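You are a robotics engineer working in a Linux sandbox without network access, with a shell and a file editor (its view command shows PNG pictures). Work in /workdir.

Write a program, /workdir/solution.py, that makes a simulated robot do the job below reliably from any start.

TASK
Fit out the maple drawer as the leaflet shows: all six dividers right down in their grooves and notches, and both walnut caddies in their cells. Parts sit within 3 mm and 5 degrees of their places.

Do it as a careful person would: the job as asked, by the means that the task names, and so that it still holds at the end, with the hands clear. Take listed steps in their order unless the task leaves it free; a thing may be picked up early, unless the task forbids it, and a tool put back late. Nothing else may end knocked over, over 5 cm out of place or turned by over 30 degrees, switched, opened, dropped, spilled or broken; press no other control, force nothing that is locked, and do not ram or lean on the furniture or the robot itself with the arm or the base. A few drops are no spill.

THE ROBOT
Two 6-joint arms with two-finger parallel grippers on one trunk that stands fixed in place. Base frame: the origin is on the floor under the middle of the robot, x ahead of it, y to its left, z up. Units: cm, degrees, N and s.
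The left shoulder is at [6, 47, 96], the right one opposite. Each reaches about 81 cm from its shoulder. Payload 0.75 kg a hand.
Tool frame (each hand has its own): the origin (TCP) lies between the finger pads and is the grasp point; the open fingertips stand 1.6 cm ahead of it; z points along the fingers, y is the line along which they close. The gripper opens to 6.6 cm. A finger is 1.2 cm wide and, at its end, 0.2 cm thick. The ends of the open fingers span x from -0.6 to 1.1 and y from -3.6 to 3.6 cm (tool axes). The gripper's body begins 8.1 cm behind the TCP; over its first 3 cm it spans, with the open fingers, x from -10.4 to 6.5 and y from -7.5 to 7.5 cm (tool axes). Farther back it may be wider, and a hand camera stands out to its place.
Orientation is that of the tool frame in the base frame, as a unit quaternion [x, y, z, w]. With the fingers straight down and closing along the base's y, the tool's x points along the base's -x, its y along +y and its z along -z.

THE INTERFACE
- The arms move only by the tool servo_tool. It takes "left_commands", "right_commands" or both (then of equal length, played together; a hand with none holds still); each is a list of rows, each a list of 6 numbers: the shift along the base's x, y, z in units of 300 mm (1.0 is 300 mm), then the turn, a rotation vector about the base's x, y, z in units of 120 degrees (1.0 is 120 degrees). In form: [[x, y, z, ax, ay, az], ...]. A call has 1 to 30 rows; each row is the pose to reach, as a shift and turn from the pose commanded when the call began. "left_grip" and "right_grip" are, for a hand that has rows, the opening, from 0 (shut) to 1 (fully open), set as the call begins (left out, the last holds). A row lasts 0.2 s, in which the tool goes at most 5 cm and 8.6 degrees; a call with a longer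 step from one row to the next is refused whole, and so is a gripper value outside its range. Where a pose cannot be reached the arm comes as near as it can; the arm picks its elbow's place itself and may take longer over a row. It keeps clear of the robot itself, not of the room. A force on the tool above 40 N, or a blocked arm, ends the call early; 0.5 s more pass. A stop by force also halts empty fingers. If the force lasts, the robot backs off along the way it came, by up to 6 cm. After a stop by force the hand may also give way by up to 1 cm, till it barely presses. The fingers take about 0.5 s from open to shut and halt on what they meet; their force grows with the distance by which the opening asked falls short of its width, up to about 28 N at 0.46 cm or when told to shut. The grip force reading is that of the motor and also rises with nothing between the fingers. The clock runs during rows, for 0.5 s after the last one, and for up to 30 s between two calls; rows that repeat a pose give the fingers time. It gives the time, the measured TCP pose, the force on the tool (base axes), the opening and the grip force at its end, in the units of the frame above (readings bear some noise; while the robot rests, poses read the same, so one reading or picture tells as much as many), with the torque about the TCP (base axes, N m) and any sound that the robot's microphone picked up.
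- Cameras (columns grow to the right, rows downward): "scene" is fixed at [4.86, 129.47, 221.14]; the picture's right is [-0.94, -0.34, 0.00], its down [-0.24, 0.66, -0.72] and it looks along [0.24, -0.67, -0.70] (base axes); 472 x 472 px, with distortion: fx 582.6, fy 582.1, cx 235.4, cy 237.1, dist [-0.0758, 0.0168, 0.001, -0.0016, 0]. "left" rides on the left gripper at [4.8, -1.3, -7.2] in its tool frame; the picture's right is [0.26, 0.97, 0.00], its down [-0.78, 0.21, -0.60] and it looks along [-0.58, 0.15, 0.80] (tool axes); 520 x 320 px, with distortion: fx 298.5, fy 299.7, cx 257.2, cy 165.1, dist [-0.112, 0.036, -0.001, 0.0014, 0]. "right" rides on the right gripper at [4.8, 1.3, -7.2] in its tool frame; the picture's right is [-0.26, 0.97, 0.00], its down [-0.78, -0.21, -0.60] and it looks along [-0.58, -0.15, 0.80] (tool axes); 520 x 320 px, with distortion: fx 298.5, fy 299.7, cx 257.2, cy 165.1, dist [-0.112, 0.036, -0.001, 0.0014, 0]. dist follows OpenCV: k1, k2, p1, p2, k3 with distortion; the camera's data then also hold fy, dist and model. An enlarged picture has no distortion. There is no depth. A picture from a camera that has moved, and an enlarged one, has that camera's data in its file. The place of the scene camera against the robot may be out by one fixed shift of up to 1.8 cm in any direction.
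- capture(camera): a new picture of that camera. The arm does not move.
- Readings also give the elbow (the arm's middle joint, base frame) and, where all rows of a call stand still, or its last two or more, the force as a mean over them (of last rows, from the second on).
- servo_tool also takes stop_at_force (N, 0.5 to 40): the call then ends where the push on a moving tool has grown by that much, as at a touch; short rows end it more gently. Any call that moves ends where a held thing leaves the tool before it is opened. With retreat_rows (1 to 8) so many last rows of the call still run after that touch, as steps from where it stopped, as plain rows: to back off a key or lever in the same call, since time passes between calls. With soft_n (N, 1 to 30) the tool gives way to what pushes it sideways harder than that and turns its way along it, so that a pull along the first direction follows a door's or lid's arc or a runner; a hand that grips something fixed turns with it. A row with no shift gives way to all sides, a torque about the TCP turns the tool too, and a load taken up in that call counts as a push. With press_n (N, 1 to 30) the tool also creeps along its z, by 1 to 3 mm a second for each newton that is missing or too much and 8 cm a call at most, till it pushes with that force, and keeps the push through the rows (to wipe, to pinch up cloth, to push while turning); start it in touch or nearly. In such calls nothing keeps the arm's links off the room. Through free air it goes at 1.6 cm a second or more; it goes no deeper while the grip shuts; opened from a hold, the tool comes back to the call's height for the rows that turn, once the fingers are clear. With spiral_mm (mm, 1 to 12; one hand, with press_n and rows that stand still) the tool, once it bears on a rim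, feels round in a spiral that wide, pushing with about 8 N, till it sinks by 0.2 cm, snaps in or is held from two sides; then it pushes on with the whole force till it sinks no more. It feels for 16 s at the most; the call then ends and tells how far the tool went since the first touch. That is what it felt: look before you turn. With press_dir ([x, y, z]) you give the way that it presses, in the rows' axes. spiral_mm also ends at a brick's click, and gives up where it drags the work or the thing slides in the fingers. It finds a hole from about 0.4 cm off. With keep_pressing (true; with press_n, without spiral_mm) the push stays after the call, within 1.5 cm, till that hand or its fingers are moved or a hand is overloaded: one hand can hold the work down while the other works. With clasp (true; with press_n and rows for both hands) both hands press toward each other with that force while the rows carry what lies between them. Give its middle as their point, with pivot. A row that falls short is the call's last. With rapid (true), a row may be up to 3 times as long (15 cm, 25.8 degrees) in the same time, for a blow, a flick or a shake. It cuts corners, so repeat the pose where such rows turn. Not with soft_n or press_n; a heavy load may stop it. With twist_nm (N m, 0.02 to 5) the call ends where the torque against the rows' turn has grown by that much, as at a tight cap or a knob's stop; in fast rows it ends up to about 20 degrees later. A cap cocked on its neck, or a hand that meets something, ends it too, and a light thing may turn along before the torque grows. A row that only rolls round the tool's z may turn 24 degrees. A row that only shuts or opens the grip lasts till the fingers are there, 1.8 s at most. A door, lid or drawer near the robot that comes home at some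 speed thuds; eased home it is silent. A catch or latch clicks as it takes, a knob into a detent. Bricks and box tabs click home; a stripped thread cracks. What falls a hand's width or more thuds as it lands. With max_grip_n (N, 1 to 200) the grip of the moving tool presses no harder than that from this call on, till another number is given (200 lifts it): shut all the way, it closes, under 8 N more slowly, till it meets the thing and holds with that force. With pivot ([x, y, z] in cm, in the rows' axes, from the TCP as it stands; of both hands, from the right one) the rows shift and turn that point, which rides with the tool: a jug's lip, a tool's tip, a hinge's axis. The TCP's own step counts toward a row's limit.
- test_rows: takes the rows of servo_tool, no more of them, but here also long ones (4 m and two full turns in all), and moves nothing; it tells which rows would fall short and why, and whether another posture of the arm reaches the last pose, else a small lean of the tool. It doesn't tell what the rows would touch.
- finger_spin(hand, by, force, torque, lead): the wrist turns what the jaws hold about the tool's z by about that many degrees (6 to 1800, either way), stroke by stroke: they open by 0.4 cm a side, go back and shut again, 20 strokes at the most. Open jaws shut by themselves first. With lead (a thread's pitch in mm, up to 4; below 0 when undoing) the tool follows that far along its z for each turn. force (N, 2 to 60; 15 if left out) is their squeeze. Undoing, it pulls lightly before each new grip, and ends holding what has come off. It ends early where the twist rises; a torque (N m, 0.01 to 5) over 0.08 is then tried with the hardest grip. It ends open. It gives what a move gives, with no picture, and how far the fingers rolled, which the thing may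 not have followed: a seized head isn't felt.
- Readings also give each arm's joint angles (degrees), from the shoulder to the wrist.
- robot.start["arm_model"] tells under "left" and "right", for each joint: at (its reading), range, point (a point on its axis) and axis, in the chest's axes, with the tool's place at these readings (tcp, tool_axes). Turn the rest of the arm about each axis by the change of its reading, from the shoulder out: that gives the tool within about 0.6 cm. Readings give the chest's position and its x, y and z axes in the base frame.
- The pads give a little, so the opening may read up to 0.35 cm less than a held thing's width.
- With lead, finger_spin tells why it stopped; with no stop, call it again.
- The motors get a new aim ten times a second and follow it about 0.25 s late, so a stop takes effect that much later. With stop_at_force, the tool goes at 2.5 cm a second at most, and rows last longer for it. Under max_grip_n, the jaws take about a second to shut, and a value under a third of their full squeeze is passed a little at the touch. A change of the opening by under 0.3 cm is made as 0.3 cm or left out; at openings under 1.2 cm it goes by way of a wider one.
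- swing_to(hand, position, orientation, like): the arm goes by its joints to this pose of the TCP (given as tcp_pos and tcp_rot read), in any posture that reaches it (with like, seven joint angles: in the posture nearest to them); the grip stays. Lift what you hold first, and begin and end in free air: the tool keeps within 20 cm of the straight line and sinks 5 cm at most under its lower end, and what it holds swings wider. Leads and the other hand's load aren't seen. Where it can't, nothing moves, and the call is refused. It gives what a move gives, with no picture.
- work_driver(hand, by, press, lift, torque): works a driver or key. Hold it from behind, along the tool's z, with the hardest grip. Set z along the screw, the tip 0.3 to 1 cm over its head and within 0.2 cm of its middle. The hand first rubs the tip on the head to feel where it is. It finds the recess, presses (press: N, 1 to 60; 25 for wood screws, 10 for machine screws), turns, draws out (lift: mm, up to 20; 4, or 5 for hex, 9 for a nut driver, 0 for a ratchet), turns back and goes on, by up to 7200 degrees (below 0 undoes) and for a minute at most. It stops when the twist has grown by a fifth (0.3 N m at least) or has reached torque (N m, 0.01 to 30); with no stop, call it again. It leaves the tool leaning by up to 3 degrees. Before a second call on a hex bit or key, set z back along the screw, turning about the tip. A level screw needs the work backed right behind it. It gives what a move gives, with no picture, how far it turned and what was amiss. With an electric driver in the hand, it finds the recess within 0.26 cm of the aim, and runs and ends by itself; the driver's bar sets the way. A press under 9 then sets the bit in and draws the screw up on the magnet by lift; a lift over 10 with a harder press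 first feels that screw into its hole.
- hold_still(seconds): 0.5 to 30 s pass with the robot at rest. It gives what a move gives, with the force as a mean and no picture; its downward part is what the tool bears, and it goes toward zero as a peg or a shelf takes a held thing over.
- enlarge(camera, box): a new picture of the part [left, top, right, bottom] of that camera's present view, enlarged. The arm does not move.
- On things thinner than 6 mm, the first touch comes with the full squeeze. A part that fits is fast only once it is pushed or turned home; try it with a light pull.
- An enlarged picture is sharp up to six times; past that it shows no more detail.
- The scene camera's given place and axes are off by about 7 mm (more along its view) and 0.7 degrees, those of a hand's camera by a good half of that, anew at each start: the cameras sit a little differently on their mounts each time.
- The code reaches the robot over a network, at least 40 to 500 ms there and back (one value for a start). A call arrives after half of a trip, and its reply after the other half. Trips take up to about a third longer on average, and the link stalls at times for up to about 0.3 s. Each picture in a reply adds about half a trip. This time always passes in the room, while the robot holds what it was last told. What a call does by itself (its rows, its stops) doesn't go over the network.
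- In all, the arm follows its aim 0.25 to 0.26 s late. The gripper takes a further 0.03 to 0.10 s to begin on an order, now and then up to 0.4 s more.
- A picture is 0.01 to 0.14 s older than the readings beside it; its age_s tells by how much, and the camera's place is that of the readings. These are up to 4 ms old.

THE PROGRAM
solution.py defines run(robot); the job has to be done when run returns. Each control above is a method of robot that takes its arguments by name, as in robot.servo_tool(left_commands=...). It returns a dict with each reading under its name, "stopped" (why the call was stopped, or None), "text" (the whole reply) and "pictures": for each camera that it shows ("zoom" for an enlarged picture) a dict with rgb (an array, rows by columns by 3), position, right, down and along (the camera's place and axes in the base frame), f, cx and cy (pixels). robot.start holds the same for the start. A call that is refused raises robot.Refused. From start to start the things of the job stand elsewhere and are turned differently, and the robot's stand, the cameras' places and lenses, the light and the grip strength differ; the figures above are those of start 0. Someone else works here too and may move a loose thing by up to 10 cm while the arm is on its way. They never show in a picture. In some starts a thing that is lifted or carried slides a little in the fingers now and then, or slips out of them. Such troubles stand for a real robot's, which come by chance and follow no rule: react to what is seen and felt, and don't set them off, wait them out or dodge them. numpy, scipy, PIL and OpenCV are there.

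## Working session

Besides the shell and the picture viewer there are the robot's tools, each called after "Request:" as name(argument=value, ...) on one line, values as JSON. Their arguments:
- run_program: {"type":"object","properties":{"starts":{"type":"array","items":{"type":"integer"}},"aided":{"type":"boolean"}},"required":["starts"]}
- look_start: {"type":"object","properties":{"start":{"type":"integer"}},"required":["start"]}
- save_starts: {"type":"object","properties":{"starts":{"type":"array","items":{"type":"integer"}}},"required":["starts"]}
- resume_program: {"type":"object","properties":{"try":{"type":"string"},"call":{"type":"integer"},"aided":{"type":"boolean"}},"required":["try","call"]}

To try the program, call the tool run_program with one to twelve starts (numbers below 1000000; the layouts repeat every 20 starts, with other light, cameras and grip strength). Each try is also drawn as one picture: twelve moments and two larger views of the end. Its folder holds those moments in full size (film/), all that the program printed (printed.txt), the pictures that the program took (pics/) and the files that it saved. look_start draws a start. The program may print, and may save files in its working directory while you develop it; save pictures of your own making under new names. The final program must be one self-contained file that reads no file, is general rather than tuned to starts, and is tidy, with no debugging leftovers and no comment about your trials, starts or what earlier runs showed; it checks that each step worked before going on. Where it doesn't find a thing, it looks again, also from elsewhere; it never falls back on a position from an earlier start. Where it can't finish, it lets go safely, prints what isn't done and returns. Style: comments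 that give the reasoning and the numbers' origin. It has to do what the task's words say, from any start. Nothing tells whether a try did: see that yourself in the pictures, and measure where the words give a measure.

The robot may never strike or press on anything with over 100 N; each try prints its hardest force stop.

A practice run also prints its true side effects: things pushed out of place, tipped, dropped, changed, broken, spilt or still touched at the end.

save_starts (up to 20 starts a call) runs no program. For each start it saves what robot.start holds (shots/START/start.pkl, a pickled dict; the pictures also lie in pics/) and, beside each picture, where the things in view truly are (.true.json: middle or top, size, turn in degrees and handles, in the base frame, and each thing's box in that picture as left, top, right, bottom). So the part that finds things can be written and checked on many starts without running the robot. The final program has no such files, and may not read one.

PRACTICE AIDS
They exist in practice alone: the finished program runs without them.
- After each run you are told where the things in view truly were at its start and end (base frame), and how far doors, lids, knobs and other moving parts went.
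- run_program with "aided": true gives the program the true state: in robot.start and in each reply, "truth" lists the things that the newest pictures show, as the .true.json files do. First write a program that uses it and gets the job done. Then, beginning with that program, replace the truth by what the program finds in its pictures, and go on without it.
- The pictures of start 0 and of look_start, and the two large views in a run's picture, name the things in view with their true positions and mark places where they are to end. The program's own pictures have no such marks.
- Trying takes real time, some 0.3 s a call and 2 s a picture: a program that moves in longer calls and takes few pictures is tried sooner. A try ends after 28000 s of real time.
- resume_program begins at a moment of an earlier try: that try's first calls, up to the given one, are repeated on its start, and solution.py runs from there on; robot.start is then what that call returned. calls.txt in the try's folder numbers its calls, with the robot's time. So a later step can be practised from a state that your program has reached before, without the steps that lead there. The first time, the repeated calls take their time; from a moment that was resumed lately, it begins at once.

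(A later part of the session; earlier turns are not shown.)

View /tmp/leaf.png

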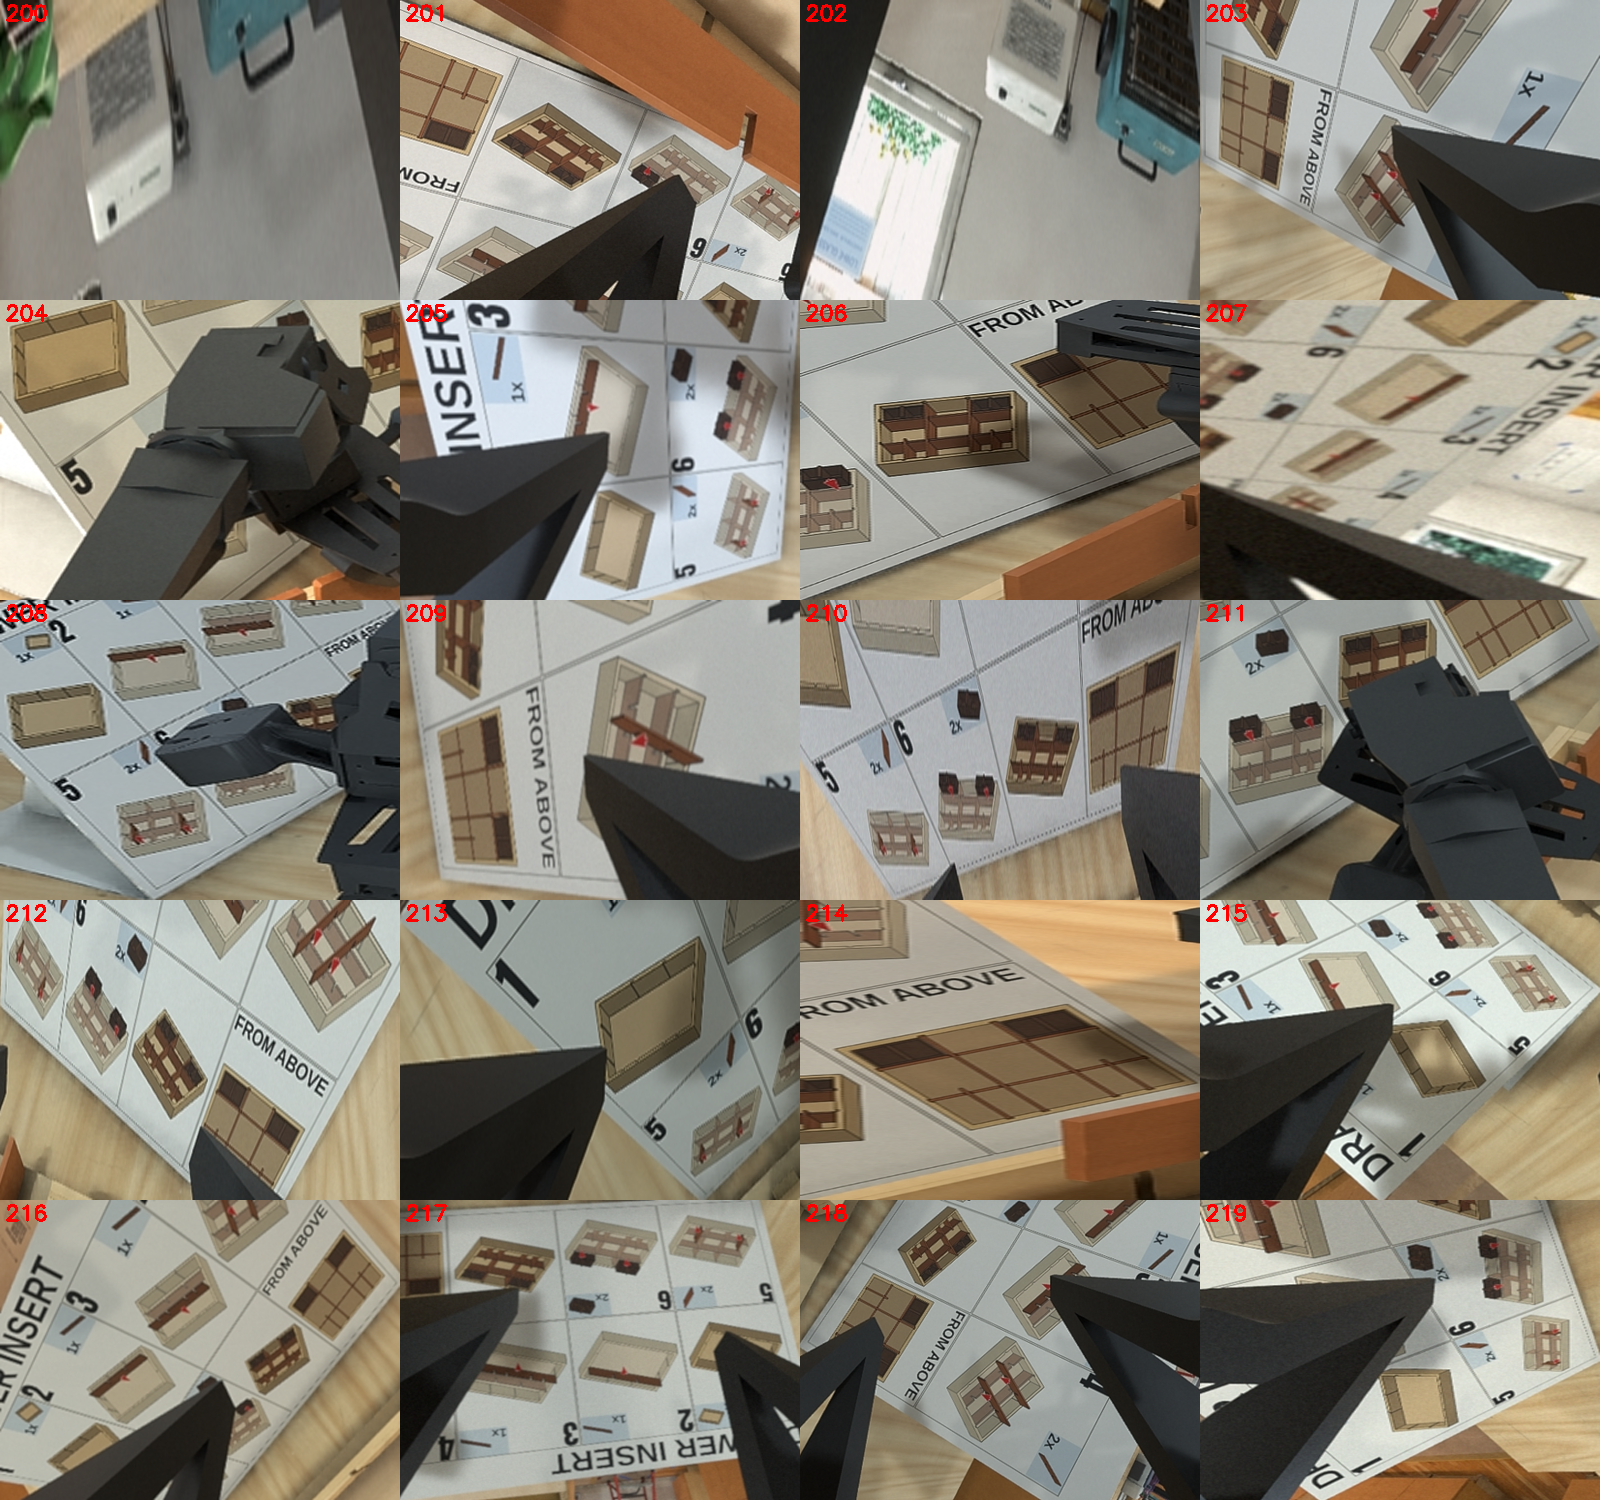

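```bash
cd /workdir; grep -n -i "truth\|open(\|pickle\|imwrite\|np\.save\|np\.load\|dbg\|trial\|earlier run\|start [0-9]\|TODO\|sleep" solution.py; echo ---; grep -n "print(" solution.py; echo ---; grep -n "^import\|^from" solution.py; awk 'length>120' solution.py | wc -l; cmp solution.py runs/027_start237/solution.py && cmp solution.py runs/026_start200/solution.py && echo same; echo ---; grep -n "stop_at_force" -B6 -A8 solution.py | sed -n 1,110p
```

```text
---
778:                print(f'The {self.name} arm: {why}')
1981:                print(f'Trying again: {new}.')
2020:                print(f'While clearing away: {trouble}.')
2022:        print('Not in place: ' + ', '.join(undone) + '.' if undone else 'The drawer is fitted out.')
2030:        print(f'Giving up: {trouble}.')
---
12:import collections
13:import functools
14:import itertools
16:import cv2
17:import numpy as np
18:from scipy.spatial.transform import Rotation
0
same
---
1591-        """Grasp a part, and lift it or have the other hand let it go."""
1592-        giver = self.other(arm)
1593-        if giver.held:
1594-            self.go(giver, self.rendezvous(arm, grasp))
1595-        self.approach(arm, part, grasp)
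1596-        T, arm.width = part.pose() @ grasp.pose, grasp.width
1597:        arm.line(T, 0.5, free=not grasp.give, stop_at_force=15)
1598-        if norm(gap(arm.tool.pose(), T)[:3]) < 0.8 + grasp.give:
1599-            arm.grip(0)
1600-        if not arm.grips():
1601-            self.misses[grasp] += 3
1602-            self.withdraw(arm, part.pose()[:3, :3] @ grasp.out)
1603-            raise Astray(f'the fingers missed the {part.name}')
1604-        # The pads set the plane of a pinched plate. Within it, the pose is as good as the approach was.
1605-        part.reset(arm.tool, inv(grasp.pose), np.zeros(6))
--
1631-        The fingers back off before they rise, or they would lift it."""
1632-        self.go(arm, arm.angles_for(part.pose() @ poke.back(LIFT)))
1633-        self.examine(self.photograph(arm), part)
1634-        before, start, end = part.pose_in(self.drawer), part.pose() @ poke.pose, self.drawer.pose() @ place @ poke.pose
1635-        arm.grip(0)
1636-        try:
1637:            if arm.line(start, 0.5, free=False, stop_at_force=15):
1638:                if arm.line(end, 0.5, free=False, stop_at_force=15):
1639-                    part.reset(self.drawer, place, spread(1, 5))
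1640-                arm.line(pose(p=0.8 * unit(gap(start, end)[:3])) @ arm.tool_at(arm.goal), 0.4, free=False)
1641-        finally:
1642-            arm.line(raised(arm.tool_at(arm.goal), LIFT), 0.9)
1643-            arm.grip(OPEN)
1644-        self.locate(part)
1645-        gone = norm(gap(part.pose_in(self.drawer), before)[:3])
1646-        part.stuck = [] if gone > 1 else part.stuck + [unit(gap(place, before)[:3])]
--
1736-
1737-    def steer(self, arm, target, within, free, look=True):
1738-        """Take the held part to a pose, by sight or by the readings. The joints stick, so the aim
1739-        is moved on by what is missing. Gives the shift that is left."""
1740-        aim = target
1741-        for _ in range(5):
1742:            arm.line(self.carry_to(arm, aim), free=free, stop_at_force=20)
1743-            miss = gap(self.watch(arm) if look else arm.held.pose_in(self.drawer), target)[:3]
1744-            if (abs(miss) < within).all() or miss[Z] > 0.6:
1745-                break
1746-            aim = pose(p=-0.6 * miss.clip(-0.2, 0.2)) @ aim
1747-        return miss
1748-
1749-    def lower(self, arm, place, stages):
1750-        """Lower the held part through stages (height above its place, tolerances). Where it
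--
1782-        part, T = arm.held, arm.tool.pose()
1783-        boxes, depth = self.boxes(without=[part]), 0.0
1784-        while (box_distance(np.r_[part_balls(part.shape, raised(part.pose(), -depth), 0.6),
1785-                                  moved(raised(T, -depth), hand_balls(arm.opening))], boxes) > 0
1786-               and arm.angles_for(raised(T, -depth - 0.1), 3 * DEG) is not None):
1787-            depth += 0.1
1788:        arm.line(raised(T, -depth), 0.5, free=False, stop_at_force=15)
1789-
1790-
1791-class Insertion:
1792-    """The way of a held divider into its place. Grooves and notches have lead-ins at their sides,
1793-    but lengthwise there is half a millimetre of play, which is finer than the arm moves. So one
1794-    end goes in first, 2 mm short of its groove's back, and is eased against that; then the rest
1795-    follows. A stage that failed is taken back and done again.
1796-
--
1820-        P = inv(self.mouth) @ self.part.pose_in(self.handler.drawer) @ self.turn
1821-        x, y, z = apply(P, [(self.half, 0, 0), (-self.half, 0, 0)]).T
1822-        return x[0], y - self.beside, -z
1823-
1824-    def move(self, first, second, shift=0.0, aside=0.0, pace=0.3, look=True):
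1825-        T = self.handler.carry_to(self.arm, self.pose(first, second, shift, aside))
1826:        self.arm.line(T, pace, free=first < 0, stop_at_force=20)
1827-        if look:
1828-            self.handler.watch(self.arm)
1829-        return self.state()
1830-
1831-    def engage(self):
1832-        """From just above the rim, dip the leading corner in."""
1833-        short = self.PLAY - 0.22
1834-        for _ in range(3):
```

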